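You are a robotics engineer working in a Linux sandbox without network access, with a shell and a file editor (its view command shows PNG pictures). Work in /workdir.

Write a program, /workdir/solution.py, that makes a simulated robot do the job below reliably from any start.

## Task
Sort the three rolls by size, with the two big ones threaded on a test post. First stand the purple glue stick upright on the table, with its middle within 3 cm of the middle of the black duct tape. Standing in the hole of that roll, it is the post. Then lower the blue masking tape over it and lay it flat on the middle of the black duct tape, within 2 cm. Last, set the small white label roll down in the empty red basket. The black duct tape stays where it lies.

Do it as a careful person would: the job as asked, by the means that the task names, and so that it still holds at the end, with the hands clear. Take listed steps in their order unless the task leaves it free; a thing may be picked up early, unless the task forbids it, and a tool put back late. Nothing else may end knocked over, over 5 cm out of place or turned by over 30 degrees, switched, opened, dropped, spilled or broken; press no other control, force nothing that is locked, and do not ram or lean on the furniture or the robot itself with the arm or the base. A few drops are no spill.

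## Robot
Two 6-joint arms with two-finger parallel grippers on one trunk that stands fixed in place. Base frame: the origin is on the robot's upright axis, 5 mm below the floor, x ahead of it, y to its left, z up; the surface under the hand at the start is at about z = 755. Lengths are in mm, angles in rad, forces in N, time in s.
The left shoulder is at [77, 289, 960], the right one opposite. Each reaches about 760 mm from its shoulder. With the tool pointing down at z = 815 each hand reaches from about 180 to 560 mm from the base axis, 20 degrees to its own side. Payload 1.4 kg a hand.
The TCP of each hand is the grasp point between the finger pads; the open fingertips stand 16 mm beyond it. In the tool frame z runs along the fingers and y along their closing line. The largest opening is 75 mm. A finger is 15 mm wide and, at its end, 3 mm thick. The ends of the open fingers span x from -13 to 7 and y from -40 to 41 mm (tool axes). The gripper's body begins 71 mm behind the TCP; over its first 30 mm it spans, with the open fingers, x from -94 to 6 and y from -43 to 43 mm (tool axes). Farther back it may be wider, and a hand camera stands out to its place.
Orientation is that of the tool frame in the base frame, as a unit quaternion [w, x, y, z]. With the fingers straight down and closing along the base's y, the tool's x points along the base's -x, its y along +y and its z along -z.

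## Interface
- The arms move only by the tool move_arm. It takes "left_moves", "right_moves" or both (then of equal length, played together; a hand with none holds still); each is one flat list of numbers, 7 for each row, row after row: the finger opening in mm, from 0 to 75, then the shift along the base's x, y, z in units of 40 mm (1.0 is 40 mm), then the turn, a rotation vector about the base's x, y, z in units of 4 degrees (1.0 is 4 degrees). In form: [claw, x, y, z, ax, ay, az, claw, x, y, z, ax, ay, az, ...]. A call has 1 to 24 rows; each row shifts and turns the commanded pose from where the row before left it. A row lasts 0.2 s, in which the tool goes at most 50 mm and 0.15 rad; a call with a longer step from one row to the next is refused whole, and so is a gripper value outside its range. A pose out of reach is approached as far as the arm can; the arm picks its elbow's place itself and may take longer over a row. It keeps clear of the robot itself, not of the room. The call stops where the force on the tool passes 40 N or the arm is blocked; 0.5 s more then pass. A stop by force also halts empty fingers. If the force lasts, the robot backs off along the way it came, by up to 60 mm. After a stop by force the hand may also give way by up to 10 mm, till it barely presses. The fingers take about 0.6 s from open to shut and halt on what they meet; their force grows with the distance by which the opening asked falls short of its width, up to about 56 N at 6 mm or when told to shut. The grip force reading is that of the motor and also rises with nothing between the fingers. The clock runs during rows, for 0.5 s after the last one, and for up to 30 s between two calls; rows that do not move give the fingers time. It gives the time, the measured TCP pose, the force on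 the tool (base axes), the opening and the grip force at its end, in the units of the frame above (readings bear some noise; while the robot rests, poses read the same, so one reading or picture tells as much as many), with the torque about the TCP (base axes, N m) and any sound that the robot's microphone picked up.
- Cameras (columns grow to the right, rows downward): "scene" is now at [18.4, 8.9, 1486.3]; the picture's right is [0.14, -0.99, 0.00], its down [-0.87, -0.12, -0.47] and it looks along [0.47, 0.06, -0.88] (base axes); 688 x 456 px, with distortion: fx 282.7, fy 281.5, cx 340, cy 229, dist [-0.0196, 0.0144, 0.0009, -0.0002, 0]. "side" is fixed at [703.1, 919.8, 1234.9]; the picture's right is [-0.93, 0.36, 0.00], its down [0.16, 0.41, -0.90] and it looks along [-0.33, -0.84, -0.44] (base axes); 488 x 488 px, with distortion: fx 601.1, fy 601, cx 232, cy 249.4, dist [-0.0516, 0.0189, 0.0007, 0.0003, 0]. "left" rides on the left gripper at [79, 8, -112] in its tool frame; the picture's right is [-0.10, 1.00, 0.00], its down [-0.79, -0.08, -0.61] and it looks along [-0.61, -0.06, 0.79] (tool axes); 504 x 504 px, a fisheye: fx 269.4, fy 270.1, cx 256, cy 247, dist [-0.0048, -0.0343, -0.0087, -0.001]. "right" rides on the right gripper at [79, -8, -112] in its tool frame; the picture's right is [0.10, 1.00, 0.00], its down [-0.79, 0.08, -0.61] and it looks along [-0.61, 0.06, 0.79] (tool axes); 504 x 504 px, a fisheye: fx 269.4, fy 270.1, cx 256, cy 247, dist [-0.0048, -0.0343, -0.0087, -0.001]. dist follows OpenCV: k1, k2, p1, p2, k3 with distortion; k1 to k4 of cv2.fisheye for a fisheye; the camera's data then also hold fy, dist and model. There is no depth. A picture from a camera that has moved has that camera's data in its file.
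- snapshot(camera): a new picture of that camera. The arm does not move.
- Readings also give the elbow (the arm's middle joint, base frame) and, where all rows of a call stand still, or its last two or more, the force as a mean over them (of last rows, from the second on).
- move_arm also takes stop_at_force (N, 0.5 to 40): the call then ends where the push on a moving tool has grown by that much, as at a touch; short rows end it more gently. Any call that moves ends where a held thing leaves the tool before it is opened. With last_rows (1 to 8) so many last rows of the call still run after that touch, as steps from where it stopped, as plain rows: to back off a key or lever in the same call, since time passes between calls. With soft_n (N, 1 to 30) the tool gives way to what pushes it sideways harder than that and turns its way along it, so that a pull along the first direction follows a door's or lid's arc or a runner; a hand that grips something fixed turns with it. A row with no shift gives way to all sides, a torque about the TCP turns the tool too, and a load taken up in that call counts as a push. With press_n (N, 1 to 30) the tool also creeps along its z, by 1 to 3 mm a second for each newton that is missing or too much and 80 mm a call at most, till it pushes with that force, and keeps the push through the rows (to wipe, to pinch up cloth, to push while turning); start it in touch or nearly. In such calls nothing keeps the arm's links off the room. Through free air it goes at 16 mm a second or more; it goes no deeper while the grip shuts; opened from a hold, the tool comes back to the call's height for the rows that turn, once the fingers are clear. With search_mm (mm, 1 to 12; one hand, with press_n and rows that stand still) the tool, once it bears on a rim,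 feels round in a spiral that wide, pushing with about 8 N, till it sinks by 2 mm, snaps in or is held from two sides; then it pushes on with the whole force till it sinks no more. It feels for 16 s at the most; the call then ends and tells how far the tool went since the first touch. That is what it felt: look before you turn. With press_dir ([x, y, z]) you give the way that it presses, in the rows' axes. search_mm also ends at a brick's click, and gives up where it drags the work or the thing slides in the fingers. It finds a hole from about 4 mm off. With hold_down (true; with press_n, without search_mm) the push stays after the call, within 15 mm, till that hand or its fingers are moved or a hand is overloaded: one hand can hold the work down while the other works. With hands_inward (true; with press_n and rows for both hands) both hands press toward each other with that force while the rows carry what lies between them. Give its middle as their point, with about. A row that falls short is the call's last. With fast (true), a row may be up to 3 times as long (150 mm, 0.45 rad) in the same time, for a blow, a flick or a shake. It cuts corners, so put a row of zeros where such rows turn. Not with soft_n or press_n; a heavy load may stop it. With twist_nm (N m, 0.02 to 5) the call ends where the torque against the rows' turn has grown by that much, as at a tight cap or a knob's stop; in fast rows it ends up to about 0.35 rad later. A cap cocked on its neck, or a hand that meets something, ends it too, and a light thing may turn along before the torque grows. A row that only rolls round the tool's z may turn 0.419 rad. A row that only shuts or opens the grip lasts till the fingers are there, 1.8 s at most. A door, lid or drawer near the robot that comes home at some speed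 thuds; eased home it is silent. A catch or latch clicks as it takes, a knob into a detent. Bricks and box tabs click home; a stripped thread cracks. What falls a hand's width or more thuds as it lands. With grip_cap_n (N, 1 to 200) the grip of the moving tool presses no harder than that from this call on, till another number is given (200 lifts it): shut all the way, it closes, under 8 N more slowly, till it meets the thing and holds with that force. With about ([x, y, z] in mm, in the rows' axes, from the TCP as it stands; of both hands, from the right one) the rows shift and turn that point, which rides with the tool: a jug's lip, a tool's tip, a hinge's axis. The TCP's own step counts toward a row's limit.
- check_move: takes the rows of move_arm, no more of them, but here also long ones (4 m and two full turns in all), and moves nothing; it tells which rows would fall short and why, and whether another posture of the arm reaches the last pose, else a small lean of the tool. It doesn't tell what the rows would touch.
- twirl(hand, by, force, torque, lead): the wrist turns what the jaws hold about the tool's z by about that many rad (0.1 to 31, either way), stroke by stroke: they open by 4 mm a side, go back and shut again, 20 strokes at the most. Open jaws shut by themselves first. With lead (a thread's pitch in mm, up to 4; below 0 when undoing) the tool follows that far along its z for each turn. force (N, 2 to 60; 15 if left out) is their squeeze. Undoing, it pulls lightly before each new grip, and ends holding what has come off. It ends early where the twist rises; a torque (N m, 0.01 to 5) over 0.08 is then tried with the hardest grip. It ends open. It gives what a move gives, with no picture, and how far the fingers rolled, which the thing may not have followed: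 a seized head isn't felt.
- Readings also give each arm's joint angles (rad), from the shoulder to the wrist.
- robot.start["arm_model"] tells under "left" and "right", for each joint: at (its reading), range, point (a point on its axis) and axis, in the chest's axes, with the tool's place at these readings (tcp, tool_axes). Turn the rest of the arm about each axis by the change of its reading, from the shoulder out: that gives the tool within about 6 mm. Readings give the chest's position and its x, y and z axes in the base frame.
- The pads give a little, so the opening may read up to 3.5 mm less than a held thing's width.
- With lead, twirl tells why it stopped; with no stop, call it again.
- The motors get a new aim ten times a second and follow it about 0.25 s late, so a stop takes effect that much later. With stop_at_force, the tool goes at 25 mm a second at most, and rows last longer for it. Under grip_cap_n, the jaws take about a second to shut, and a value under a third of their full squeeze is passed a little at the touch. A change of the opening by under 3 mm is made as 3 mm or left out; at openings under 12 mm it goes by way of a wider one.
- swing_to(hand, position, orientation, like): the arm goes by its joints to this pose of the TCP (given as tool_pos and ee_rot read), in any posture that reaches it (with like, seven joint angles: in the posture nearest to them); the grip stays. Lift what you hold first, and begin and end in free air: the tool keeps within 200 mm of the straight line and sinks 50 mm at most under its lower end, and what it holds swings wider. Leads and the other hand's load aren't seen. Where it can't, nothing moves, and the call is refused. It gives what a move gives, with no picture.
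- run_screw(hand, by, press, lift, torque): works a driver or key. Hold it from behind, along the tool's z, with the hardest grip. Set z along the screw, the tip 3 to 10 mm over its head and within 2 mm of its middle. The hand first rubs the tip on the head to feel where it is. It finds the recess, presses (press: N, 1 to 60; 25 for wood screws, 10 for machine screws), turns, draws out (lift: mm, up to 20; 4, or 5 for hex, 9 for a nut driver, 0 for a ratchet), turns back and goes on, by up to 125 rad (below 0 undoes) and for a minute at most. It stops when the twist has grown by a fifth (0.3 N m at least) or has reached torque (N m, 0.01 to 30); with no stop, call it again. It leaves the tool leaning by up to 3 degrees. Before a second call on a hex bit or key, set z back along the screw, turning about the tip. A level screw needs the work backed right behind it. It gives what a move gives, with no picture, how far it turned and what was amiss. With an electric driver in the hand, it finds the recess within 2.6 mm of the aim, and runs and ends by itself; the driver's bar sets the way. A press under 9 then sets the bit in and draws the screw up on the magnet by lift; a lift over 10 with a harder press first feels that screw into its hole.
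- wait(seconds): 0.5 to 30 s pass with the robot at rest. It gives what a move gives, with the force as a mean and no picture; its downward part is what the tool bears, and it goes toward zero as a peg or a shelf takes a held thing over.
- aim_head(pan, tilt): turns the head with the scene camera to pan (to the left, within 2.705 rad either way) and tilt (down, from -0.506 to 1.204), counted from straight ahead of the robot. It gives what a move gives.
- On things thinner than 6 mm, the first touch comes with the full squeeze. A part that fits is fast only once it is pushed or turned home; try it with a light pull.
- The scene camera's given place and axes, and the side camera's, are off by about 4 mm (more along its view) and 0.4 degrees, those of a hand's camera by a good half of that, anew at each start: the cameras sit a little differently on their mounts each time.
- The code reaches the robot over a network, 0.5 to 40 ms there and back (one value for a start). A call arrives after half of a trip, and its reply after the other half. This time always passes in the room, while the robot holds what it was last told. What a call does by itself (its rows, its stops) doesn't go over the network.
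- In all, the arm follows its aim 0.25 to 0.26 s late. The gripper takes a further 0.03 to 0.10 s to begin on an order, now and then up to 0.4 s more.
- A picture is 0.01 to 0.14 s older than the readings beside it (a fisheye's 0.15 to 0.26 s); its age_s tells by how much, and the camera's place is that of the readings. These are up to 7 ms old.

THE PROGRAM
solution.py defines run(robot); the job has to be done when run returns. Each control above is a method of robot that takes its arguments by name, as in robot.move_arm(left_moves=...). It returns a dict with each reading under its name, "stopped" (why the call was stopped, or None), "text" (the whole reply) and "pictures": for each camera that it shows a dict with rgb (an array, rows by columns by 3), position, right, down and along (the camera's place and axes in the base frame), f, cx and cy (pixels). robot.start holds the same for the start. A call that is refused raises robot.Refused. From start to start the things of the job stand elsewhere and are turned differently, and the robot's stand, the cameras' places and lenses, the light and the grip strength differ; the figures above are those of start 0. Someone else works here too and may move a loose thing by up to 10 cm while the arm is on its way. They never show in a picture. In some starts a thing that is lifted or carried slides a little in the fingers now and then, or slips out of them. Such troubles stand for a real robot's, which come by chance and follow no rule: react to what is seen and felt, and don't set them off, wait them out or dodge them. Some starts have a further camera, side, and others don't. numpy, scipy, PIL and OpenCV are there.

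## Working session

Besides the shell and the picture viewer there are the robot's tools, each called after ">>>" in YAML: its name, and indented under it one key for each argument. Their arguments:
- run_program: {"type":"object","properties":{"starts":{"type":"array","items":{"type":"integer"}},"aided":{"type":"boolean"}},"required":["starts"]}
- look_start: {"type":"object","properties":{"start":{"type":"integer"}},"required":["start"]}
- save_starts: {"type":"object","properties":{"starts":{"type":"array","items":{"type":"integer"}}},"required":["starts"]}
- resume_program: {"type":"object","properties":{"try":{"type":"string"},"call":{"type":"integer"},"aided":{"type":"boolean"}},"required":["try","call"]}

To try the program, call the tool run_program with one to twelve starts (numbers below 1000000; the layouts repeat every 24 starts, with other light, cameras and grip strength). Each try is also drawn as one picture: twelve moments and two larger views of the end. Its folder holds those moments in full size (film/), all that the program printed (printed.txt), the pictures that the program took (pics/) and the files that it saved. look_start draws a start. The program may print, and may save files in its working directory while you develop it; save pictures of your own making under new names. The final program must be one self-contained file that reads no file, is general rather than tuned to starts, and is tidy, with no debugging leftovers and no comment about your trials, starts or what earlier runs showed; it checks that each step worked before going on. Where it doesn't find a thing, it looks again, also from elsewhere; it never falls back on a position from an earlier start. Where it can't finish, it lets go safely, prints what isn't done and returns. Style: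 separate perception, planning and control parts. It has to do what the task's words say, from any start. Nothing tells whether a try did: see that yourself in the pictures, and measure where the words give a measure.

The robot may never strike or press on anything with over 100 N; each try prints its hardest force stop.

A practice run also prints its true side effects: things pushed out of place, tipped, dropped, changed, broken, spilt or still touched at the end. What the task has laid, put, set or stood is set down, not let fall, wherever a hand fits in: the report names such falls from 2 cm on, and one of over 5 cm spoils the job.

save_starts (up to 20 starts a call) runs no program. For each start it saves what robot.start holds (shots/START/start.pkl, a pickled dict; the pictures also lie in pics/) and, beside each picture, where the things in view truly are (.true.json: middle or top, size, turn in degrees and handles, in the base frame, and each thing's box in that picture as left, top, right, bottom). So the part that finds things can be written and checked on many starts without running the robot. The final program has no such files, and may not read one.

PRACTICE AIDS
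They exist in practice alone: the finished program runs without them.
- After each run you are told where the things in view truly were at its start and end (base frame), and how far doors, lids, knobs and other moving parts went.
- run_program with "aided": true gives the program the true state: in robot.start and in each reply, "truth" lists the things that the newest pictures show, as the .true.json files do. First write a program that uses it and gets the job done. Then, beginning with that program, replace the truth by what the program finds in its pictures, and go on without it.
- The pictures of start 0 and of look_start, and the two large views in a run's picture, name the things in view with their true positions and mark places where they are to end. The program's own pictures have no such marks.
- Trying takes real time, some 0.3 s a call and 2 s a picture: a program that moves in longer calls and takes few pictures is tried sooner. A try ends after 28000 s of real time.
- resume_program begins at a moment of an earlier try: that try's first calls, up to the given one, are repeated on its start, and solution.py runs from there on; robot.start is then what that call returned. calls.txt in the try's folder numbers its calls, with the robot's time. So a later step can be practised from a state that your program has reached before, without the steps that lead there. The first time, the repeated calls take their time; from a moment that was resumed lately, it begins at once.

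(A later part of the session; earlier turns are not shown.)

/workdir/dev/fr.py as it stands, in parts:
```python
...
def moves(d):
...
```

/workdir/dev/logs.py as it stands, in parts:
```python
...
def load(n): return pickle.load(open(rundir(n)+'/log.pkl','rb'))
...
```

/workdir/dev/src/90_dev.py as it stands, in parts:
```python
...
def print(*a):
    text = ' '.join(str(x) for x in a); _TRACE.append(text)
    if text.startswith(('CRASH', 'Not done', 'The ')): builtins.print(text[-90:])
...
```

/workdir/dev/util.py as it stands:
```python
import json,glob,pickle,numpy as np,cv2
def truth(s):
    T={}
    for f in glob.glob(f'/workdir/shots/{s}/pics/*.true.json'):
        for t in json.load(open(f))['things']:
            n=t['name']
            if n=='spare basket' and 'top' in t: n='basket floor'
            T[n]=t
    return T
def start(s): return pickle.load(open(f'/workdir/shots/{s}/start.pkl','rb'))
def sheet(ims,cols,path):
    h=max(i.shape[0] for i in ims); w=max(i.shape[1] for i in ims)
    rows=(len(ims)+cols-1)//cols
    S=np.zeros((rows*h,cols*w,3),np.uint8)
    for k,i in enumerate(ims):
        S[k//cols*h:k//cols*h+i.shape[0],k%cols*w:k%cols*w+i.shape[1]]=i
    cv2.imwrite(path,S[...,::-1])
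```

>>> run_program:
  starts: [1,18,25,19,27,28,29,30,31,32,33,34]
  aided: true

```text
start 1: the program ran to its end; ended at 142 s after 134 calls; force stops 0; side effects: none; picture: runs/016_start1/film.png
truly, at the start (base frame, mm): glue stick middle [505.0, -26.0, 799.0], turned -96.0 degrees; sorting table top [555.0, -158.0, 757.0], turned -96.0 degrees; masking tape middle [290.0, -114.0, 770.0], turned 132.0 degrees; duct tape middle [451.0, -129.0, 781.0], turned -96.0 degrees; spare label roll middle [288.0, 279.0, 785.0], turned -136.0 degrees; spare basket top [685.0, 245.0, 761.0], turned 162.0 degrees; glue stick cap middle [505.0, -26.0, 837.0], turned -96.0 degrees; left drawer of the table middle [410.0, 157.0, 662.0], slid to 0.0 (shut 0.0, open 310.0); spare basket middle [685.0, 245.0, 817.0], turned 162.0 degrees
truly, at the end (base frame, mm): glue stick middle [453.0, -130.0, 799.0], turned -110.0 degrees; sorting table top [555.0, -158.0, 757.0], turned -96.0 degrees; masking tape middle [455.0, -127.0, 818.0], turned 134.0 degrees; duct tape middle [451.0, -129.0, 781.0], turned -96.0 degrees; spare label roll middle [560.0, 224.0, 789.0], turned -90.0 degrees; spare basket top [685.0, 245.0, 761.0], turned 162.0 degrees; glue stick cap middle [453.0, -130.0, 837.0], turned -110.0 degrees
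truly, parts that move: left drawer of the table slides from 0 (shut) to 310 (open) mm: 0 at the start, 0 to 0 on the way, 0 at the end
The job is done.

start 18: the program ran to its end; ended at 226 s after 208 calls; force stops 0; side effects: none; picture: runs/016_start18/film.png
truly, at the start (base frame, mm): glue stick middle [419.0, 106.0, 783.0], turned -90.0 degrees; sorting table top [482.0, -49.0, 741.0], turned -90.0 degrees; masking tape middle [208.0, 135.0, 754.0], turned -160.0 degrees; duct tape middle [404.0, -39.0, 765.0], turned -90.0 degrees; spare label roll middle [249.0, 352.0, 769.0], turned 8.0 degrees; glue stick cap middle [419.0, 106.0, 821.0], turned -90.0 degrees; spare basket middle [545.0, 496.0, 801.0], turned -1.0 degrees
truly, at the end (base frame, mm): glue stick middle [404.0, -37.0, 783.0], turned -105.0 degrees; sorting table top [482.0, -49.0, 741.0], turned -90.0 degrees; masking tape middle [403.0, -42.0, 802.0], turned 150.0 degrees; duct tape middle [404.0, -39.0, 765.0], turned -90.0 degrees; spare label roll middle [487.0, 491.0, 773.0], turned -36.0 degrees; spare basket top [545.0, 496.0, 745.0], turned -1.0 degrees; spare basket middle [545.0, 496.0, 801.0], turned -1.0 degrees
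The job is done.

start 25: the program ran to its end; ended at 143 s after 137 calls; force stops 0; side effects: none; picture: runs/016_start25/film.png
truly, at the start (base frame, mm): glue stick middle [505.0, -26.0, 795.0], turned -96.0 degrees; sorting table top [555.0, -158.0, 753.0], turned -96.0 degrees; masking tape middle [290.0, -114.0, 765.0], turned 132.0 degrees; duct tape middle [451.0, -129.0, 777.0], turned -96.0 degrees; spare label roll middle [288.0, 279.0, 781.0], turned -136.0 degrees; spare basket top [685.0, 245.0, 757.0], turned 162.0 degrees; glue stick cap middle [505.0, -26.0, 833.0], turned -96.0 degrees; left drawer of the table middle [410.0, 157.0, 658.0], slid to 0.0 (shut 0.0, open 310.0); spare basket middle [685.0, 245.0, 813.0], turned 162.0 degrees
truly, at the end (base frame, mm): glue stick middle [453.0, -131.0, 795.0], turned -110.0 degrees; sorting table top [555.0, -158.0, 753.0], turned -96.0 degrees; masking tape middle [454.0, -135.0, 813.0], turned 105.0 degrees; duct tape middle [451.0, -129.0, 777.0], turned -96.0 degrees; spare label roll middle [609.0, 327.0, 785.0], turned 3.0 degrees; spare basket top [685.0, 245.0, 757.0], turned 162.0 degrees; glue stick cap middle [453.0, -131.0, 833.0], turned -110.0 degrees
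truly, parts that move: left drawer of the table slides from 0 (shut) to 310 (open) mm: 0 at the start, 0 to 0 on the way, 0 at the end
The job is done.

start 19: the program ran to its end; ended at 162 s after 150 calls; force stops 0; side effects: none; picture: runs/016_start19/film.png
truly, at the start (base frame, mm): glue stick middle [548.0, 2.0, 794.0], turned -86.0 degrees; sorting table top [573.0, -16.0, 752.0], turned -86.0 degrees; masking tape middle [344.0, -74.0, 765.0], turned 54.0 degrees; duct tape middle [541.0, -102.0, 776.0], turned -86.0 degrees; spare label roll middle [326.0, 278.0, 780.0], turned -65.0 degrees; spare basket top [582.0, 301.0, 756.0], turned -81.0 degrees; glue stick cap middle [548.0, 2.0, 832.0], turned -86.0 degrees; spare basket middle [582.0, 301.0, 812.0], turned -81.0 degrees; right drawer of the table middle [421.0, -328.0, 657.0], slid to 0.0 (shut 0.0, open 310.0)
truly, at the end (base frame, mm): glue stick middle [551.0, -99.0, 794.0], turned -121.0 degrees; sorting table top [573.0, -16.0, 752.0], turned -86.0 degrees; masking tape middle [553.0, -97.0, 813.0], turned 69.0 degrees; duct tape middle [541.0, -102.0, 776.0], turned -86.0 degrees; spare label roll middle [637.0, 361.0, 784.0], turned 12.0 degrees; spare basket top [582.0, 301.0, 756.0], turned -81.0 degrees; right drawer of the table middle [421.0, -328.0, 657.0], slid to 0.0 (shut 0.0, open 310.0); spare basket middle [582.0, 301.0, 812.0], turned -81.0 degrees
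truly, parts that move: right drawer of the table slides from 0 (shut) to 310 (open) mm: 0 at the start, 0 to 0 on the way, 0 at the end
The job is done.

start 27: the program ran to its end; ended at 141 s after 135 calls; force stops 0; side effects: none; picture: runs/016_start27/film.png
truly, at the start (base frame, mm): glue stick middle [445.0, -18.0, 785.0], turned -91.0 degrees; sorting table top [506.0, -97.0, 743.0], turned -91.0 degrees; masking tape middle [285.0, -22.0, 755.0], turned -49.0 degrees; duct tape middle [515.0, -124.0, 767.0], turned -91.0 degrees; spare label roll middle [260.0, 229.0, 771.0], turned -127.0 degrees; glue stick cap middle [445.0, -18.0, 823.0], turned -91.0 degrees; left drawer of the table middle [338.0, 207.0, 648.0], slid to 0.0 (shut 0.0, open 310.0); spare basket middle [652.0, 258.0, 803.0], turned 113.0 degrees
truly, at the end (base frame, mm): glue stick middle [514.0, -125.0, 785.0], turned -106.0 degrees; sorting table top [506.0, -97.0, 743.0], turned -91.0 degrees; masking tape middle [516.0, -123.0, 803.0], turned -176.0 degrees; duct tape middle [515.0, -124.0, 767.0], turned -91.0 degrees; spare label roll middle [685.0, 337.0, 775.0], turned -34.0 degrees; spare basket top [652.0, 258.0, 747.0], turned 113.0 degrees; left drawer of the table middle [338.0, 207.0, 648.0], slid to 0.0 (shut 0.0, open 310.0); glue stick cap middle [514.0, -125.0, 823.0], turned -106.0 degrees
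truly, parts that move: left drawer of the table slides from 0 (shut) to 310 (open) mm: 0 at the start, 0 to 0 on the way, 0 at the end
The job is done.

start 28: the program ran to its end; ended at 123 s after 122 calls; force stops 0; side effects: none; picture: runs/016_start28/film.png
truly, at the start (base frame, mm): glue stick middle [433.0, -185.0, 789.0], turned -95.0 degrees; sorting table top [501.0, -125.0, 747.0], turned -95.0 degrees; masking tape middle [239.0, -283.0, 759.0], turned 81.0 degrees; duct tape middle [373.0, -272.0, 771.0], turned -95.0 degrees; spare label roll middle [276.0, 109.0, 775.0], turned -83.0 degrees; spare basket top [556.0, 162.0, 751.0], turned -10.0 degrees; glue stick cap middle [433.0, -185.0, 827.0], turned -95.0 degrees; spare basket middle [556.0, 162.0, 807.0], turned -10.0 degrees
truly, at the end (base frame, mm): glue stick middle [371.0, -274.0, 789.0], turned -110.0 degrees; sorting table top [501.0, -125.0, 747.0], turned -95.0 degrees; masking tape middle [373.0, -267.0, 807.0], turned 55.0 degrees; duct tape middle [373.0, -272.0, 771.0], turned -95.0 degrees; spare label roll middle [613.0, 151.0, 779.0], turned -24.0 degrees; spare basket top [556.0, 162.0, 751.0], turned -10.0 degrees; glue stick cap middle [371.0, -274.0, 827.0], turned -110.0 degrees
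The job is done.

start 29: the program ran to its end; ended at 199 s after 267 calls; force stops 0; side effects: none; picture: runs/016_start29/film.png
truly, at the start (base frame, mm): glue stick middle [447.0, 183.0, 793.0], turned -51.0 degrees; sorting table top [462.0, 264.0, 751.0], turned -51.0 degrees; masking tape middle [332.0, -23.0, 764.0], turned -118.0 degrees; duct tape middle [530.0, 145.0, 775.0], turned -51.0 degrees; spare label roll middle [197.0, 160.0, 779.0], turned -14.0 degrees; spare basket top [346.0, 507.0, 757.0], turned -24.0 degrees; spare basket middle [346.0, 508.0, 813.0], turned -24.0 degrees; glue stick cap middle [447.0, 183.0, 831.0], turned -51.0 degrees; right drawer of the table middle [513.0, -80.0, 656.0], slid to 0.0 (shut 0.0, open 310.0)
truly, at the end (base frame, mm): glue stick middle [447.0, 183.0, 793.0], turned -51.0 degrees; sorting table top [462.0, 264.0, 751.0], turned -51.0 degrees; masking tape middle [332.0, -23.0, 764.0], turned -118.0 degrees; duct tape middle [530.0, 145.0, 775.0], turned -51.0 degrees; spare label roll middle [197.0, 160.0, 779.0], turned -14.0 degrees; spare basket top [346.0, 507.0, 757.0], turned -24.0 degrees; spare basket middle [346.0, 508.0, 813.0], turned -24.0 degrees; glue stick cap middle [447.0, 183.0, 831.0], turned -51.0 degrees; right drawer of the table middle [513.0, -80.0, 656.0], slid to 0.0 (shut 0.0, open 310.0)
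truly, parts that move: right drawer of the table slides from 0 (shut) to 310 (open) mm: 0 at the start, 0 to 0 on the way, 0 at the end
ck in the duct tape; lay the masking tape over the post; set the label roll in the basket.

start 30: the program ran to its end; ended at 137 s after 131 calls; force stops 0; side effects: none; picture: runs/016_start30/film.png
truly, at the start (base frame, mm): glue stick middle [483.0, -135.0, 794.0], turned -96.0 degrees; sorting table top [550.0, -99.0, 752.0], turned -96.0 degrees; masking tape middle [269.0, -106.0, 765.0], turned -124.0 degrees; duct tape middle [565.0, -244.0, 776.0], turned -96.0 degrees; spare label roll middle [374.0, 167.0, 780.0], turned 107.0 degrees; glue stick cap middle [483.0, -135.0, 832.0], turned -96.0 degrees; left drawer of the table middle [406.0, 217.0, 657.0], slid to 0.0 (shut 0.0, open 310.0)
truly, at the end (base frame, mm): glue stick middle [567.0, -247.0, 794.0], turned -112.0 degrees; sorting table top [550.0, -99.0, 752.0], turned -96.0 degrees; masking tape middle [567.0, -247.0, 813.0], turned 117.0 degrees; duct tape middle [565.0, -244.0, 776.0], turned -96.0 degrees; spare label roll middle [636.0, 170.0, 784.0], turned 108.0 degrees; spare basket top [689.0, 67.0, 756.0], turned -95.0 degrees; glue stick cap middle [567.0, -247.0, 832.0], turned -112.0 degrees; left drawer of the table middle [406.0, 217.0, 657.0], slid to 0.0 (shut 0.0, open 310.0)
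truly, parts that move: left drawer of the table slides from 0 (shut) to 310 (open) mm: 0 at the start, 0 to 0 on the way, 0 at the end
The job is done.

start 31: the program ran to its end; ended at 246 s after 225 calls; force stops 0; side effects: none; picture: runs/016_start31/film.png
truly, at the start (base frame, mm): glue stick middle [592.0, -20.0, 797.0], turned -87.0 degrees; sorting table top [522.0, -44.0, 755.0], turned -87.0 degrees; masking tape middle [306.0, 55.0, 768.0], turned -172.0 degrees; duct tape middle [435.0, -125.0, 779.0], turned -87.0 degrees; spare label roll middle [423.0, 276.0, 783.0], turned 171.0 degrees; spare basket top [683.0, 304.0, 759.0], turned 93.0 degrees; glue stick cap middle [592.0, -20.0, 835.0], turned -87.0 degrees
truly, at the end (base frame, mm): glue stick middle [445.0, -123.0, 797.0], turned -87.0 degrees; sorting table top [522.0, -44.0, 755.0], turned -87.0 degrees; masking tape middle [436.0, -124.0, 816.0], turned 163.0 degrees; duct tape middle [435.0, -125.0, 779.0], turned -87.0 degrees; spare label roll middle [611.0, 353.0, 787.0], turned 171.0 degrees; spare basket top [683.0, 304.0, 759.0], turned 93.0 degrees; glue stick cap middle [445.0, -123.0, 835.0], turned -87.0 degrees
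The job is done.

start 32: the program ran to its end; ended at 157 s after 145 calls; force stops 0; side effects: none; picture: runs/016_start32/film.png
truly, at the start (base frame, mm): glue stick middle [563.0, -94.0, 797.0], turned -93.0 degrees; sorting table top [619.0, -201.0, 755.0], turned -93.0 degrees; masking tape middle [392.0, -33.0, 767.0], turned 88.0 degrees; duct tape middle [413.0, -258.0, 779.0], turned -93.0 degrees; spare label roll middle [292.0, 97.0, 783.0], turned 147.0 degrees; spare basket top [645.0, 262.0, 759.0], turned -28.0 degrees; glue stick cap middle [563.0, -94.0, 835.0], turned -93.0 degrees; left drawer of the table middle [462.0, 108.0, 660.0], slid to 0.0 (shut 0.0, open 310.0); spare basket middle [645.0, 262.0, 815.0], turned -28.0 degrees
truly, at the end (base frame, mm): glue stick middle [419.0, -258.0, 797.0], turned -109.0 degrees; sorting table top [619.0, -201.0, 755.0], turned -93.0 degrees; masking tape middle [415.0, -258.0, 815.0], turned 118.0 degrees; duct tape middle [413.0, -258.0, 779.0], turned -93.0 degrees; spare label roll middle [683.0, 320.0, 787.0], turned -156.0 degrees; spare basket top [645.0, 262.0, 759.0], turned -28.0 degrees; glue stick cap middle [419.0, -258.0, 835.0], turned -109.0 degrees; right drawer of the table middle [427.0, -491.0, 660.0], slid to 0.0 (shut 0.0, open 310.0)
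truly, parts that move: left drawer of the table slides from 0 (shut) to 310 (open) mm: 0 at the start, 0 to 0 on the way, 0 at the end; right drawer of the table slides from 0 (shut) to 310 (open) mm: 0 at the start, 0 to 0 on the way, 0 at the end
The job is done.

start 33: the program ran to its end; ended at 138 s after 129 calls; force stops 0; side effects: none; picture: runs/016_start33/film.png
truly, at the start (base frame, mm): glue stick middle [448.0, -177.0, 785.0], turned -96.0 degrees; sorting table top [516.0, -123.0, 743.0], turned -96.0 degrees; masking tape middle [267.0, -146.0, 756.0], turned 97.0 degrees; duct tape middle [508.0, -295.0, 767.0], turned -96.0 degrees; spare label roll middle [260.0, 111.0, 771.0], turned 34.0 degrees; spare basket top [563.0, 162.0, 747.0], turned -72.0 degrees; glue stick cap middle [448.0, -177.0, 823.0], turned -96.0 degrees; spare basket middle [563.0, 162.0, 803.0], turned -72.0 degrees; left drawer of the table middle [371.0, 192.0, 648.0], slid to 0.0 (shut 0.0, open 310.0)
truly, at the end (base frame, mm): glue stick middle [509.0, -296.0, 785.0], turned -111.0 degrees; sorting table top [516.0, -123.0, 743.0], turned -96.0 degrees; masking tape middle [505.0, -301.0, 804.0], turned -24.0 degrees; duct tape middle [508.0, -295.0, 767.0], turned -96.0 degrees; spare label roll middle [564.0, 121.0, 775.0], turned 79.0 degrees; spare basket top [563.0, 162.0, 747.0], turned -72.0 degrees; glue stick cap middle [509.0, -296.0, 823.0], turned -111.0 degrees; left drawer of the table middle [371.0, 192.0, 648.0], slid to 0.0 (shut 0.0, open 310.0)
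truly, parts that move: left drawer of the table slides from 0 (shut) to 310 (open) mm: 0 at the start, 0 to 0 on the way, 0 at the end
The job is done.

start 34: the program ran to its end; ended at 158 s after 142 calls; force stops 0; side effects: none; picture: runs/016_start34/film.png
truly, at the start (base frame, mm): glue stick middle [466.0, 42.0, 795.0], turned -95.0 degrees; sorting table top [513.0, -145.0, 753.0], turned -95.0 degrees; masking tape middle [259.0, 77.0, 765.0], turned -136.0 degrees; duct tape middle [329.0, -172.0, 777.0], turned -95.0 degrees; spare label roll middle [309.0, 360.0, 781.0], turned 67.0 degrees; glue stick cap middle [466.0, 42.0, 833.0], turned -95.0 degrees; spare basket middle [592.0, 416.0, 813.0], turned 179.0 degrees
truly, at the end (base frame, mm): glue stick middle [332.0, -174.0, 795.0], turned -125.0 degrees; sorting table top [513.0, -145.0, 753.0], turned -95.0 degrees; masking tape middle [336.0, -172.0, 813.0], turned -44.0 degrees; duct tape middle [329.0, -172.0, 777.0], turned -95.0 degrees; spare label roll middle [652.0, 415.0, 785.0], turned 121.0 degrees; spare basket top [592.0, 416.0, 757.0], turned 179.0 degrees; glue stick cap middle [332.0, -174.0, 833.0], turned -125.0 degrees; spare basket middle [592.0, 416.0, 813.0], turned 179.0 degrees
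The job is done.
```

```bash
cd /workdir/dev && python sumr.py 16 | cut -c1-720
```

```text
16.1 | glue@0:r,p30l70o60 G R | mask@9:r,p10l18o46 gone:glue@10r G R | labe@19:l,p20l34o75 G NOFIT R <The job is done.> <calls 134 looks 32 cpu 9>
16.18 | glue@0:l,p20l70o60 G R | mask@8:r,p10l18o46 G slid(15.9,4.8) R <masking tape slid to fingertips.@14> SEEK mask@15 | mask@16:r,p10l18o46 G slid(17.6,3.1) R <masking tape slid to fingertips.@21> SEEK mask@22 | mask@23:r,p10l18o46 G gone:duct@28r R | labe@32:l,p10l26o75 G R <The job is done.> <calls 208 looks 43 cpu 10>
16.19 | glue@0:r,p40l70o60 G R | mask@10:r,p20l18o46 G R | labe@20:l,p36l26o75 gone:labe@21l <label roll is not where it was.@21> | labe@22:l,p36l26o75 G R <The job is done.> <calls 150 looks 33 cpu 11>
16.25 | glue@0:r,p20l70o60 G R | mask@8:r,p10l18o46 G R | labe@17:l,p44l26o75 G R <The job is done.> <calls 137 looks 29 cpu 6>
16.27 | glue@0:r,p20l70o60 G slid(10.3,2.9) R | mask@8:r,p10l18o46 G R | labe@17:l,p44l26o75 G R <The job is done.> <calls 135 looks 30 cpu 6>
16.28 | glue@0:r,p10l70o60 G R | mask@8:r,p0l18o46 G R | labe@16:l,p44l34o75 G slid(8.4,1.1) slid(9.1,1.5) R <The job is done.> <calls 122 looks 29 cpu 6>
16.29 !! 1 left hand out of reach, a !! 2 left hand out of reach, a !! 3 right hand out of reach,  !! 4 right hand out of reach,  SEEK duct@3 !! 13 left hand out of reach,  !! 14 left hand out of reach,  !! 15 right hand out of reach, !! 17 right hand out of reach, !! 18 right hand out of reach, !! 19 left hand out of reach,  !! 21 left hand out of reach,  !! 22 left hand out of reach,  !! 23 right hand out of reach, !! 25 left hand out of reach,  !! 26 left hand out of reach,  !! 27 right hand out of reach, !! 29 left hand out of reach,  !! 30 left hand out of reach,  !! 31 right hand out of reach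, !! 33 left hand out of reach,  !! 34 left hand out of reach,  !! 35 right hand out of reach, !! 37 right hand out
16.30 | glue@0:r,p20l70o60 G R | mask@10:r,p20l18o46 G R | labe@19:l,p36l44o75 G NOFIT R <The job is done.> <calls 131 looks 30 cpu 7>
16.31 | glue@0:r,p40l70o60 G R | mask@10:r,p10l18o46 G R SEEK glue@19 | mask@20:r,p10l18o33 G aside R SEEK mask@28 | mask@29:r,p10l18o46 G R | labe@40:l,p28l44o75 G NOFIT R <The job is done.> <calls 225 looks 52 cpu 17>
16.32 | glue@0:r,p30l70o60 G R | mask@11:r,p10l18o46 G R | labe@20:l,p44l26o75 <label roll is not where it was.@21> | labe@22:l,p44l26o75 G R <The job is done.> <calls 145 looks 33 cpu 8>
16.33 | glue@0:r,p10l70o60 G R | mask@9:r,p10l18o46 G R | labe@18:l,p28l26o75 G R <The job is done.> <calls 129 looks 31 cpu 9>
16.34 | glue@0:l,p30l70o60 G R | mask@10:r,p0l18o46 G R | labe@20:l,p44l34o75 <label roll is not where it was.@21> | labe@22:l,p44l34o75 G R <The job is done.> <calls 142 looks 33 cpu 10>
```

View /workdir/runs/016_start29/film.png

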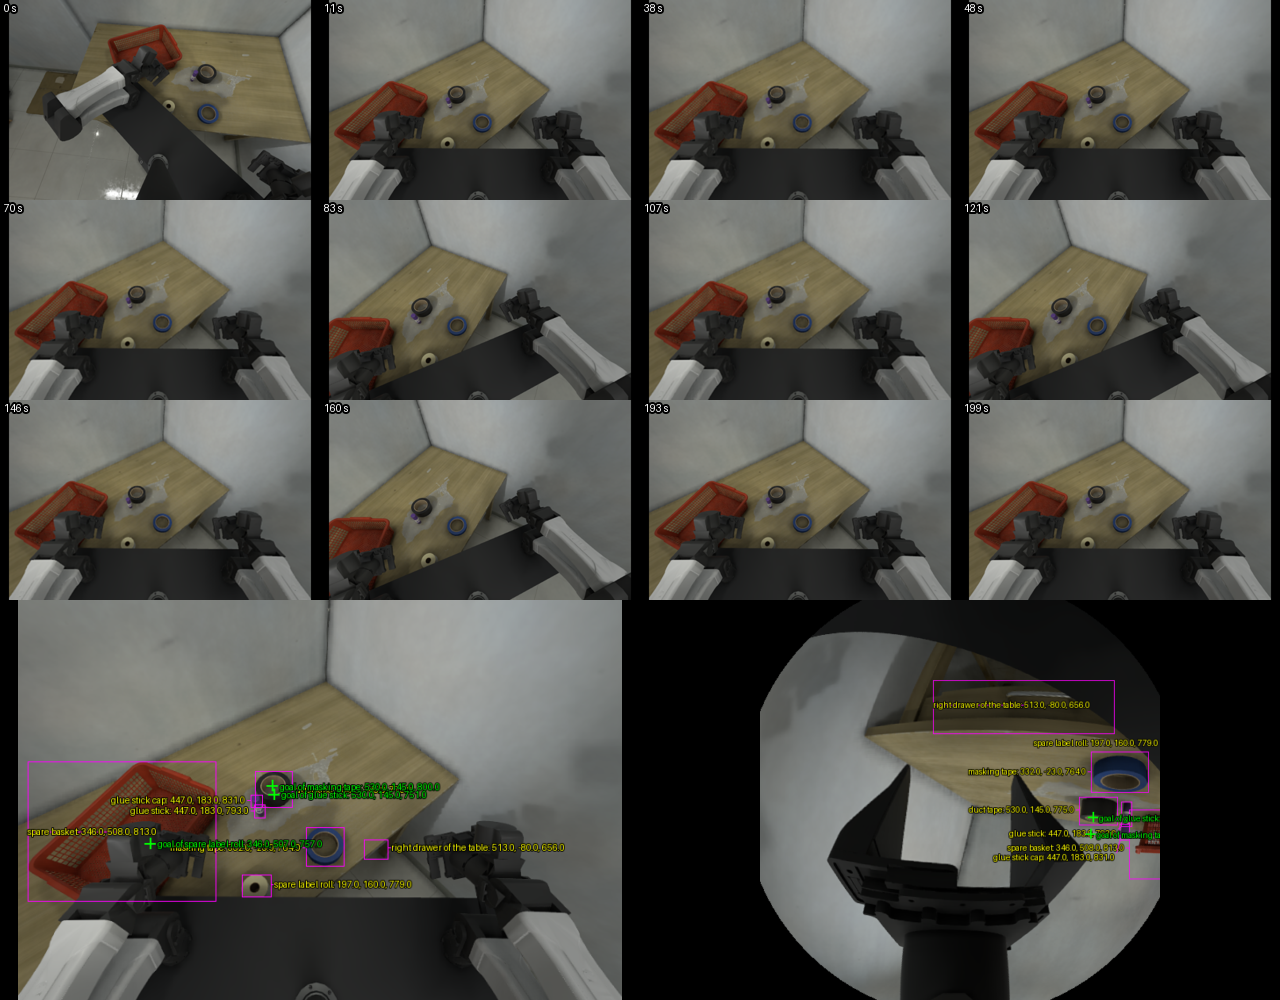

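```bash
cd /workdir/dev && head -48 ../runs/016_start29/trace.txt | cut -c1-190; python - <<'E'
import pickle
M=pickle.load(open('/workdir/runs/016_start29/moves.pkl','rb'))
for k,v in M[0][2].items():
    if k!='arm_model': print(k,v)
print(M[0][2]['arm_model']['left'])
for m in M[1:5]: print(m[0],m[2]['left_joint angles'],m[2]['right_joint angles'])
E
```

```text
mount left [4.3 0.8 -2.6]
mount right [2.4 -0.4 -3.2]
      !! 1 left hand out of reach, approached as far as the arm can row 1 (row 1: the arm would meet the robot's body; short by 7.0 mm and 0.0 rad)
    l rise       call 1 to [248.8 311.3 887.0] by [0.0 0.0 7.7] err [-0.1 -0.1 -7.7] [0.0 0.0 0.0] F [0.0, -1.6, -1.9] w 75.0 lean [0.0 0.0]
      !! 2 left hand out of reach, approached as far as the arm can row 1 (row 1: the arm would meet the robot's body; short by 12.0 mm and 0.0 rad)
    l survey     call 2 to [250.0 450.0 990.0] by [1.3 138.8 110.7] err [-1.8 -138.5 -110.9] [12.9 -39.2 -35.5] F [1.1, -0.3, -0.9] w 75.0 lean [0.0 0.0]
      !! 3 right hand out of reach, approached as far as the arm can row 1 (row 1: the arm would meet the robot's body; short by 5.0 mm and 0.0 rad)
    r rise       call 3 to [248.7 -314.0 887.0] by [0.0 0.0 7.0] err [-0.8 0.0 -7.3] [0.1 0.1 0.1] F [1.6, 0.0, -1.6] w 75.0 lean [0.0 0.0]
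      !! 4 right hand out of reach, approached as far as the arm can row 1 (row 1: the arm would meet the robot's body; short by 13.0 mm and 0.0 rad)
    r survey     call 4 to [250.0 -450.0 990.0] by [2.1 -136.0 110.3] err [-2.1 136.0 -110.3] [-13.7 -38.9 35.1] F [0.3, -0.3, -2.2] w 75.0 lean [0.0 0.0]
  look 0 call 6 scene table 755.0 0.9s  UNSEEN ['basket', 'duct tape', 'label roll']
      maskin [332.2 -23.2 767.6] ax [-0.1 0.0] q1.00 s1.00  ('true', [332.0, -23.0, 764.0], 0)
      glue s [448.4 180.4 803.5] ax [0.0 -0.0] q0.77 s1.00  ('true', [447.0, 183.0, 793.0], 0)
  look 1 call 8 scene table 755.0 0.7s  UNSEEN ['basket', 'duct tape', 'label roll']
      maskin [330.5 -22.2 767.6] ax [-0.1 0.0] q1.00 s1.00  ('true', [332.0, -23.0, 764.0], 0)
      glue s [446.7 181.0 803.5] ax [0.0 -0.0] q0.78 s1.00  ('true', [447.0, 183.0, 793.0], 0)
  look 2 call 10 scene table 755.0 0.7s  UNSEEN ['basket', 'duct tape', 'label roll']
      maskin [333.3 -24.6 767.7] ax [-0.1 0.0] q1.00 s1.00  ('true', [332.0, -23.0, 764.0], 0)
      glue s [449.3 179.4 803.4] ax [-0.0 -0.0] q0.81 s1.00  ('true', [447.0, 183.0, 793.0], 0)
  look 3 call 12 scene table 755.0 0.7s  UNSEEN ['basket', 'duct tape', 'label roll']
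      maskin [332.1 -23.1 767.6] ax [-0.1 0.0] q1.00 s1.00  ('true', [332.0, -23.0, 764.0], 0)
      glue s [448.8 180.7 803.5] ax [0.0 -0.0] q0.76 s1.00  ('true', [447.0, 183.0, 793.0], 0)
SEEK duct tape
      !! 13 left hand out of reach, approached as far as the arm can row 1 (row 1: the arm would meet the robot's body; short by 8.0 mm and 0.0 rad)
    l rise       call 13 to [248.2 311.5 887.0] by [0.0 0.0 7.9] err [0.0 0.0 -7.9] [0.0 0.0 0.0] F [0.3, -0.4, -0.9] w 75.0 lean [0.0 0.0]
      !! 14 left hand out of reach, approached as far as the arm can row 1 (row 1: the arm would meet the robot's body; short by 12.0 mm and 0.0 rad)
    l travel     call 14 to [250.0 450.0 990.0] by [1.8 138.5 110.9] err [-1.8 -138.5 -110.9] [12.9 -39.2 -35.5] F [-0.7, -0.3, -1.7] w 75.0 lean [0.0 0.0]
      !! 15 right hand out of reach, approached as far as the arm can row 1 (row 1: the arm would meet the robot's body; short by 12.0 mm and 0.0 rad)
    r seek       call 15 to [332.1 -23.1 925.0] by [84.2 290.9 45.3] err [-84.2 -290.9 -45.3] [1.6 -26.5 -30.0] F [0.4, 0.2, -0.8] w 75.0 lean [0.0 0.0]
  look 4 call 16 right table 755.0 0.2s  UNSEEN ['duct tape']
      !! 17 right hand out of reach, approached as far as the arm can row 1 (row 1: the arm would meet the robot's body; short by 7.0 mm and 0.0 rad)
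    r rise       call 17 to [247.9 -314.0 887.0] by [0.0 0.0 7.3] err [0.0 0.0 -7.3] [0.0 0.0 0.0] F [0.7, 0.3, -2.2] w 75.0 lean [0.0 0.0]
      !! 18 right hand out of reach, approached as far as the arm can row 1 (row 1: the arm would meet the robot's body; short by 13.0 mm and 0.0 rad)
    r travel     call 18 to [250.0 -450.0 990.0] by [2.1 -136.0 110.3] err [-2.1 136.0 -110.3] [-13.7 -38.9 35.1] F [0.5, -0.8, -1.6] w 75.0 lean [0.0 0.0]
      !! 19 left hand out of reach, approached as far as the arm can row 1 (row 1: the arm would meet the robot's body; short by 11.0 mm and 0.0 rad)
    l seek       call 19 to [448.8 180.7 925.0] by [200.6 -130.8 45.9] err [-200.6 130.8 -45.9] [4.6 -23.9 1.8] F [0.7, 0.3, -2.2] w 75.0 lean [0.0 0.0]
  look 5 call 20 left table 755.0 0.2s  UNSEEN ['duct tape']
      !! 21 left hand out of reach, approached as far as the arm can row 1 (row 1: the arm would meet the robot's body; short by 8.0 mm and 0.0 rad)
    l rise       call 21 to [248.2 311.5 887.0] by [0.0 0.0 7.9] err [0.0 0.0 -7.9] [0.0 0.0 0.0] F [-0.4, -0.4, -1.7] w 75.0 lean [0.0 0.0]
      !! 22 left hand out of reach, approached as far as the arm can row 1 (row 1: the arm would meet the robot's body; short by 12.0 mm and 0.0 rad)
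    l travel     call 22 to [250.0 450.0 990.0] by [1.8 138.5 110.9] err [-1.8 -138.5 -110.9] [12.9 -39.2 -35.5] F [0.1, 0.3, -2.2] w 75.0 lean [0.0 0.0]
      !! 23 right hand out of reach, approached as far as the arm can row 1 (row 1: the arm would meet the robot's body; short by 13.0 mm and 0.0 rad)
    r seek       call 23 to [290.0 -420.0 925.0] by [42.1 -106.0 45.3] err [-42.1 106.0 -45.3] [-16.2 -36.1 42.3] F [1.1, -0.3, -2.5] w 75.0 lean [0.0 0.0]
  look 6 call 24 right table 755.0 0.2s  UNSEEN ['duct tape']
      !! 25 left hand out of reach, approached as far as the arm can row 1 (row 1: the arm would meet the robot's body; short by 8.0 mm and 0.0 rad)
    l rise       call 25 to [248.2 311.5 887.0] by [0.0 0.0 7.9] err [0.0 0.0 -7.9] [0.0 0.0 0.0] F [0.0, 0.8, -1.4] w 75.0 lean [0.0 0.0]
      !! 26 left hand out of reach, approached as far as the arm can row 1 (row 1: the arm would meet the robot's body; short by 13.0 mm and 0.0 rad)
    l travel     call 26 to [250.0 450.0 990.0] by [1.8 138.5 110.9] err [-1.8 -138.5 -110.9] [12.9 -39.2 -35.5] F [0.4, -0.6, -1.7] w 75.0 lean [0.0 0.0]
stopped None
t 0.0
left_tool_pos [248.8, 311.3, 879.3]
left_ee_rot [0.345, 0.138, 0.927, 0.05]
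left_force [0.1, -0.5, -0.3]
left_ft_torque [-0.01, -0.01, -0.01]
left_grip_width 75.0
left_grasp_force 0.1
left_joint angles [0.009, -0.895, 0.0, 2.85, 0.475, 1.574, -0.288]
left_elbow [-125.8, 302.1, 1124.9]
right_tool_pos [248.7, -314.0, 880.0]
right_ee_rot [0.343, -0.135, 0.928, -0.058]
right_force [0.3, 0.9, 0.7]
right_ft_torque [0.01, 0.08, 0.02]
right_grip_width 75.0
right_grasp_force 0.1
right_joint angles [0.009, -0.892, 0.0, 2.848, 0.476, 1.59, -0.288]
right_elbow [-126.1, -301.9, 1125.8]
chest position [-0.0, 0.0, 960.0]
chest axes [[1.0, 0.0, 0.0], [0.0, 1.0, 0.0], [0.0, 0.0, 1.0]]
head pan, tilt [0.771, 1.201]
{'at': [0.00925, -0.89483, 0.0, 2.8503, 0.47438, 1.57499, -0.28798], 'range': [[-2.58309, 3.01942], [-1.53589, 2.05949], [0.0, 0.0], [0.03491, 3.05433], [-1.53589, 1.53589], [0.03491, 3.10669], [-2.05949, 2.05949]], 'point': [[60.0, 300.0, -40.9], [80.0, 299.8, 0.0], [80.0, 299.8, 0.0], [-125.9, 301.7, 165.2], [123.7, 299.4, 128.8], [201.9, 298.7, 98.6], [195.1, 298.9, 46.1]], 'axis': [[0.0, 0.0, -1.0], [0.0093, 1.0, 0.0], [0.0, 0.0, 0.0], [0.0093, 1.0, 0.0], [0.0093, 1.0, 0.0], [0.7572, -0.007, 0.6532], [-0.6532, 0.0019, 0.7572]], 'slides': [False, False, False, False, False, False, False], 'tcp': [248.8, 311.4, -80.6], 'tool_axes': [[-0.7241, 0.2908, -0.6254], [0.2214, 0.9568, 0.1885], [0.6532, -0.0019, -0.7572]]}
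1 [0.01, -0.895, 0.0, 2.85, 0.475, 1.574, -0.288] [0.01, -0.89, 0.0, 2.847, 0.476, 1.59, -0.288]
2 [0.01, -0.895, 0.0, 2.85, 0.478, 1.574, -0.288] [0.01, -0.89, 0.0, 2.847, 0.476, 1.59, -0.288]
3 [0.01, -0.895, 0.0, 2.85, 0.478, 1.574, -0.288] [0.01, -0.894, 0.0, 2.847, 0.48, 1.59, -0.288]
4 [0.01, -0.895, 0.0, 2.85, 0.478, 1.574, -0.288] [0.01, -0.894, 0.0, 2.847, 0.48, 1.59, -0.288]
```

>>> save_starts:
  starts: [29,35,36,37,38,39,40,41,42,43,48,49,50,51,52,53,54,55,56,57]

```text
shots/29: start.pkl, pics/000_scene.true.json, pics/000_right.true.json, pics/000_left.true.json, pics/000_side.true.json
shots/35: start.pkl, pics/000_scene.true.json, pics/000_right.true.json, pics/000_left.true.json, pics/000_side.true.json
shots/36: start.pkl, pics/000_scene.true.json, pics/000_right.true.json, pics/000_left.true.json, pics/000_side.true.json
shots/37: start.pkl, pics/000_scene.true.json, pics/000_right.true.json, pics/000_left.true.json, pics/000_side.true.json
shots/38: start.pkl, pics/000_scene.true.json, pics/000_right.true.json, pics/000_left.true.json, pics/000_side.true.json
shots/39: start.pkl, pics/000_scene.true.json, pics/000_right.true.json, pics/000_left.true.json, pics/000_side.true.json
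shots/40: start.pkl, pics/000_scene.true.json, pics/000_right.true.json, pics/000_left.true.json, pics/000_side.true.json
shots/41: start.pkl, pics/000_scene.true.json, pics/000_right.true.json, pics/000_left.true.json, pics/000_side.true.json
shots/42: start.pkl, pics/000_scene.true.json, pics/000_right.true.json, pics/000_left.true.json, pics/000_side.true.json
shots/43: start.pkl, pics/000_scene.true.json, pics/000_right.true.json, pics/000_left.true.json, pics/000_side.true.json
shots/48: start.pkl, pics/000_scene.true.json, pics/000_right.true.json, pics/000_left.true.json, pics/000_side.true.json
shots/49: start.pkl, pics/000_scene.true.json, pics/000_right.true.json, pics/000_left.true.json, pics/000_side.true.json
shots/50: start.pkl, pics/000_scene.true.json, pics/000_right.true.json, pics/000_left.true.json, pics/000_side.true.json
shots/51: start.pkl, pics/000_scene.true.json, pics/000_right.true.json, pics/000_left.true.json, pics/000_side.true.json
shots/52: start.pkl, pics/000_scene.true.json, pics/000_right.true.json, pics/000_left.true.json, pics/000_side.true.json
shots/53: start.pkl, pics/000_scene.true.json, pics/000_right.true.json, pics/000_left.true.json, pics/000_side.true.json
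shots/54: start.pkl, pics/000_scene.true.json, pics/000_right.true.json, pics/000_left.true.json, pics/000_side.true.json
shots/55: start.pkl, pics/000_scene.true.json, pics/000_right.true.json, pics/000_left.true.json, pics/000_side.true.json
shots/56: start.pkl, pics/000_scene.true.json, pics/000_right.true.json, pics/000_left.true.json, pics/000_side.true.json
shots/57: start.pkl, pics/000_scene.true.json, pics/000_right.true.json, pics/000_left.true.json, pics/000_side.true.json
```

>>> save_starts:
  starts: [58,59,60,61,62,63,64,65,66,67,72,73,74,75,76,77,78,79,80,81]

```text
shots/58: start.pkl, pics/000_scene.true.json, pics/000_right.true.json, pics/000_left.true.json, pics/000_side.true.json
shots/59: start.pkl, pics/000_scene.true.json, pics/000_right.true.json, pics/000_left.true.json, pics/000_side.true.json
shots/60: start.pkl, pics/000_scene.true.json, pics/000_right.true.json, pics/000_left.true.json, pics/000_side.true.json
shots/61: start.pkl, pics/000_scene.true.json, pics/000_right.true.json, pics/000_left.true.json, pics/000_side.true.json
shots/62: start.pkl, pics/000_scene.true.json, pics/000_right.true.json, pics/000_left.true.json, pics/000_side.true.json
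shots/63: start.pkl, pics/000_scene.true.json, pics/000_right.true.json, pics/000_left.true.json, pics/000_side.true.json
shots/64: start.pkl, pics/000_scene.true.json, pics/000_right.true.json, pics/000_left.true.json, pics/000_side.true.json
shots/65: start.pkl, pics/000_scene.true.json, pics/000_right.true.json, pics/000_left.true.json, pics/000_side.true.json
shots/66: start.pkl, pics/000_scene.true.json, pics/000_right.true.json, pics/000_left.true.json, pics/000_side.true.json
shots/67: start.pkl, pics/000_scene.true.json, pics/000_right.true.json, pics/000_left.true.json, pics/000_side.true.json
shots/72: start.pkl, pics/000_scene.true.json, pics/000_right.true.json, pics/000_left.true.json, pics/000_side.true.json
shots/73: start.pkl, pics/000_scene.true.json, pics/000_right.true.json, pics/000_left.true.json, pics/000_side.true.json
shots/74: start.pkl, pics/000_scene.true.json, pics/000_right.true.json, pics/000_left.true.json, pics/000_side.true.json
shots/75: start.pkl, pics/000_scene.true.json, pics/000_right.true.json, pics/000_left.true.json, pics/000_side.true.json
shots/76: start.pkl, pics/000_scene.true.json, pics/000_right.true.json, pics/000_left.true.json, pics/000_side.true.json
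shots/77: start.pkl, pics/000_scene.true.json, pics/000_right.true.json, pics/000_left.true.json, pics/000_side.true.json
shots/78: start.pkl, pics/000_scene.true.json, pics/000_right.true.json, pics/000_left.true.json, pics/000_side.true.json
shots/79: start.pkl, pics/000_scene.true.json, pics/000_right.true.json, pics/000_left.true.json, pics/000_side.true.json
shots/80: start.pkl, pics/000_scene.true.json, pics/000_right.true.json, pics/000_left.true.json, pics/000_side.true.json
shots/81: start.pkl, pics/000_scene.true.json, pics/000_right.true.json, pics/000_left.true.json, pics/000_side.true.json
```

```bash
cd /workdir/dev && cat viz.py | head -60; cat > t14.py <<'E'
import pickle,glob,json,numpy as np,sys
rows={}
for d in glob.glob('/workdir/shots/*'):
    s=int(d.split('/')[-1]); S=pickle.load(open(d+'/start.pkl','rb')); T={}
    for f in glob.glob(d+'/pics/*.true.json'):
        j=json.load(open(f)); j=j if isinstance(j,list) else j.get('things',j)
        for t in j:
            if 'centre' in t: T[t['name']]=t
    g=lambda n: tuple(int(round(v/1)) for v in T[n]['centre'][:2]) if n in T else None
    key=(tuple(round(v/15) for v in S['left_tool_pos']),round(S['head pan, tilt'][0],1))
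    rows.setdefault(s%24,[]).append((s,np.round(S['left_tool_pos']).astype(int).tolist(),np.round(S['right_tool_pos']).astype(int).tolist(),round(S['left_joint angles'][3],2),round(S['right_joint angles'][3],2),S['head pan, tilt'],g('duct tape'),g('spare basket')))
for k in sorted(rows):
    R=sorted(rows[k]); groups=[]
    for r in R:
        for g in groups:
            if abs(g[0][5][0]-r[5][0])<.03 and np.abs(np.subtract(g[0][1],r[1])).max()<25 and np.abs(np.subtract(g[0][2],r[2])).max()<25: g.append(r); break
        else: groups.append([r])
    for g in groups: print(k,[r[0] for r in g],*g[0][1:])
E
python t14.py
```

```text
from sol import *
from util import *
np.set_printoptions(precision=1,suppress=True,linewidth=200)
NAMES={'glue stick':STICK,'masking tape':MASKING,'duct tape':DUCT,'spare label roll':LABEL}
def true_bodies(T):
    if isinstance(T,list): T={t['name']:t for t in T if 'centre' in t}
    out={}
    for n,sh in NAMES.items():
        if n not in T: continue
        c=np.array(T[n]['centre']); ax=UP
        if T[n]['tilt']==0: c[2]=(c[2]+sum(T[n]['foot_top_z']))/3
        if sh is STICK:
            if 'glue stick cap' in T and T[n]['tilt']>0: ax=unit(np.array(T['glue stick cap']['centre'])-c)
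            c=c+6.5*ax
        out[sh]=Body(sh,Pose.along(c,ax))
    return out
def draw(pic,bodies,k=2,g=.65,text='',blocked=True):
    im=cv2.resize((255*(pic.rgb.clip(0,255)/255.)**g).astype(np.uint8),None,fx=k,fy=k,interpolation=cv2.INTER_CUBIC)
    if blocked:
        cs,_=cv2.findContours(cv2.resize((pic.sight<5e4).astype(np.uint8),None,fx=k,fy=k,interpolation=0),cv2.RETR_LIST,cv2.CHAIN_APPROX_NONE); cv2.drawContours(im,cs,-1,(255,120,0),1)
    for b in bodies:
        o=b.shape.outline(b.pose.to_local(pic.eye.p),3/pic.scale(b.pose.p))
        for u in pic.project(b.pose.to_base(o.points)):
            u=(u+.5)*k-.5; cv2.circle(im,(int(round(u[0])),int(round(u[1]))),0 if k<3 else 1,(0,255,0),-1)
    cv2.putText(im,text,(5,16),0,.5,(255,255,0),1)
    return im
0 [0] [320, 100, 968] [302, -142, 968] 1.46 1.65 [0.138, 1.08] (334, -188) (634, 264)
0 [48] [302, 145, 1024] [302, -143, 993] 1.41 1.55 [0.309, 1.011] (334, -188) (634, 264)
0 [72] [257, 90, 994] [309, -122, 995] 1.57 1.46 [0.583, 1.175] (334, -188) None
1 [1] [296, 153, 970] [255, -91, 996] 1.69 1.55 [0.464, 1.059] (451, -129) (685, 245)
1 [49] [299, 145, 1018] [315, -104, 969] 1.45 1.47 [0.281, 0.988] (451, -129) None
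1 [73] [284, 174, 996] [299, -142, 994] 1.67 1.53 [0.159, 0.984] (451, -129) (685, 245)
2 [2] [318, 99, 956] [293, -159, 993] 1.51 1.62 [0.278, 1.035] (577, -203) (709, 188)
2 [50] [315, 107, 962] [304, -134, 986] 1.52 1.54 [0.054, 0.939] (577, -203) (709, 188)
2 [74] [304, 134, 966] [297, -152, 966] 1.63 1.7 [0.134, 1.066] (630, -156) None
3 [3] [353, 175, 959] [323, -79, 959] 1.52 1.42 [0.365, 0.941] (515, -124) (652, 259)
3 [51] [249, 109, 1018] [272, -446, 960] 1.55 1.81 [0.351, 1.154] (515, -124) None
3 [75] [305, 132, 968] [322, -84, 968] 1.61 1.41 [0.527, 1.117] (515, -124) (652, 259)
4 [4, 52] [271, 36, 972] [308, -245, 971] 1.43 1.76 [0.237, 1.201] (373, -272) (556, 162)
4 [76] [273, 22, 966] [327, -314, 1002] 1.39 1.57 [0.342, 1.201] (373, -272) (556, 162)
5 [5] [271, 25, 966] [347, -272, 966] 1.38 1.62 [0.044, 1.018] (477, -272) (599, 113)
5 [29] [249, 311, 879] [249, -314, 880] 2.85 2.85 [0.771, 1.201] (530, 145) (346, 508)
5 [53] [271, 22, 955] [285, -320, 1009] 1.42 1.71 [0.157, 1.201] (477, -272) (599, 113)
5 [77] [271, 20, 957] [365, -341, 956] 1.4 1.56 [0.086, 1.182] (477, -272) (599, 113)
6 [6] [266, 54, 954] [346, -184, 954] 1.57 1.57 [0.213, 1.175] (565, -244) None
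6 [54] [318, 92, 955] [346, -182, 954] 1.48 1.56 [0.143, 0.997] (565, -244) (689, 67)
6 [78] [266, 63, 967] [325, -220, 966] 1.56 1.67 [0.391, 1.201] (565, -244) None
7 [7] [339, 206, 963] [323, -86, 962] 1.62 1.42 [0.646, 1.199] (435, -125) (683, 304)
7 [55] [294, 157, 1010] [281, -436, 998] 1.54 1.66 [0.555, 1.136] (435, -125) None
7 [79] [328, 220, 982] [261, -73, 1015] 1.62 1.41 [0.595, 1.066] (435, -125) (683, 304)
8 [8] [268, 57, 957] [368, -230, 956] 1.58 1.52 [0.009, 1.145] (413, -258) None
8 [56] [266, 66, 1013] [325, -223, 1001] 1.38 1.55 [0.014, 0.998] (413, -258) None
8 [80] [268, 56, 984] [376, -235, 954] 1.46 1.49 [0.136, 1.023] (413, -258) None
9 [9, 57] [266, 60, 962] [337, -256, 960] 1.59 1.68 [0.265, 1.175] (508, -295) (563, 162)
9 [81] [270, 46, 961] [323, -225, 960] 1.52 1.72 [0.298, 1.054] (508, -295) (563, 162)
10 [10] [353, 230, 988] [265, -56, 954] 1.47 1.59 [0.124, 1.087] (329, -172) (592, 416)
10 [58] [278, 184, 1017] [295, -411, 966] 1.61 1.77 [0.314, 1.025] (329, -172) (592, 416)
11 [11] [266, 63, 1015] [319, -231, 1010] 1.35 1.54 [0.379, 1.18] (592, -310) (580, 161)
11 [35] [271, 38, 971] [346, -253, 971] 1.44 1.6 [0.119, 1.18] (592, -310) (580, 161)
11 [59] [271, 33, 996] [323, -226, 956] 1.31 1.74 [0.204, 1.1] (592, -310) (580, 161)
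12 [12] [354, 176, 956] [314, -108, 956] 1.52 1.55 [0.449, 1.021] (380, -231) (627, 326)
12 [36] [303, 138, 1010] [257, -89, 1005] 1.46 1.53 [0.408, 1.173] (380, -231) (627, 326)
12 [60] [293, 160, 1013] [300, -142, 962] 1.53 1.67 [0.365, 1.121] (380, -231) (627, 326)
13 [13] [352, 181, 967] [313, -119, 967] 1.51 1.55 [0.37, 1.077] (559, -90) (636, 349)
13 [37] [284, 179, 1008] [265, -68, 970] 1.63 1.58 [0.449, 1.171] (559, -90) (636, 349)
13 [61] [290, 166, 1002] [268, -54, 965] 1.61 1.54 [0.639, 1.196] (559, -90) (636, 349)
14 [14] [311, 242, 1029] [292, -414, 968] 1.5 1.77 [0.592, 1.086] (254, -109) (581, 348)
14 [38] [323, 226, 964] [292, -414, 961] 1.71 1.79 [0.379, 1.089] (254, -109) (581, 348)
14 [62] [335, 208, 954] [294, -415, 991] 1.68 1.67 [0.538, 1.121] (254, -109) (581, 348)
15 [15] [270, 49, 961] [327, -220, 960] 1.52 1.7 [0.314, 1.054] (352, -261) None
15 [39] [262, 77, 999] [307, -248, 998] 1.5 1.66 [0.337, 0.983] (352, -261) None
15 [63] [265, 68, 972] [363, -224, 972] 1.57 1.49 [0.26, 1.129] (352, -261) None
16 [16] [271, 24, 965] [285, -172, 1026] 1.38 1.53 [0.377, 0.953] (431, -286) (650, 178)
16 [40] [324, 82, 953] [296, -260, 1023] 1.42 1.61 [0.339, 1.1] (431, -286) (650, 178)
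16 [64] [271, 24, 954] [318, -233, 954] 1.43 1.78 [0.264, 0.991] (431, -286) (650, 178)
17 [17] [330, 215, 975] [264, -74, 982] 1.62 1.55 [0.291, 1.143] (392, -81) (650, 352)
17 [41] [284, 173, 995] [266, -59, 966] 1.67 1.57 [0.428, 1.1] (392, -81) None
17 [65] [278, 182, 1015] [270, -42, 967] 1.62 1.48 [0.356, 1.101] (392, -81) None
18 [18] [345, 394, 954] [271, -18, 981] 1.62 1.3 [0.429, 1.063] (404, -39) (545, 496)
18 [42] [295, 302, 997] [312, -366, 953] 1.73 1.8 [0.703, 1.077] (404, -39) (545, 496)
18 [66] [322, 276, 968] [272, -10, 968] 1.73 1.32 [0.546, 1.098] (454, -38) (595, 496)
19 [19] [305, 136, 1001] [319, -93, 965] 1.48 1.45 [0.298, 1.164] (541, -102) (582, 301)
19 [43] [332, 214, 968] [266, -73, 1010] 1.64 1.44 [0.576, 1.058] (541, -101) (582, 301)
19 [67] [335, 208, 961] [310, -121, 1002] 1.64 1.42 [0.312, 0.995] (541, -102) (582, 301)
```

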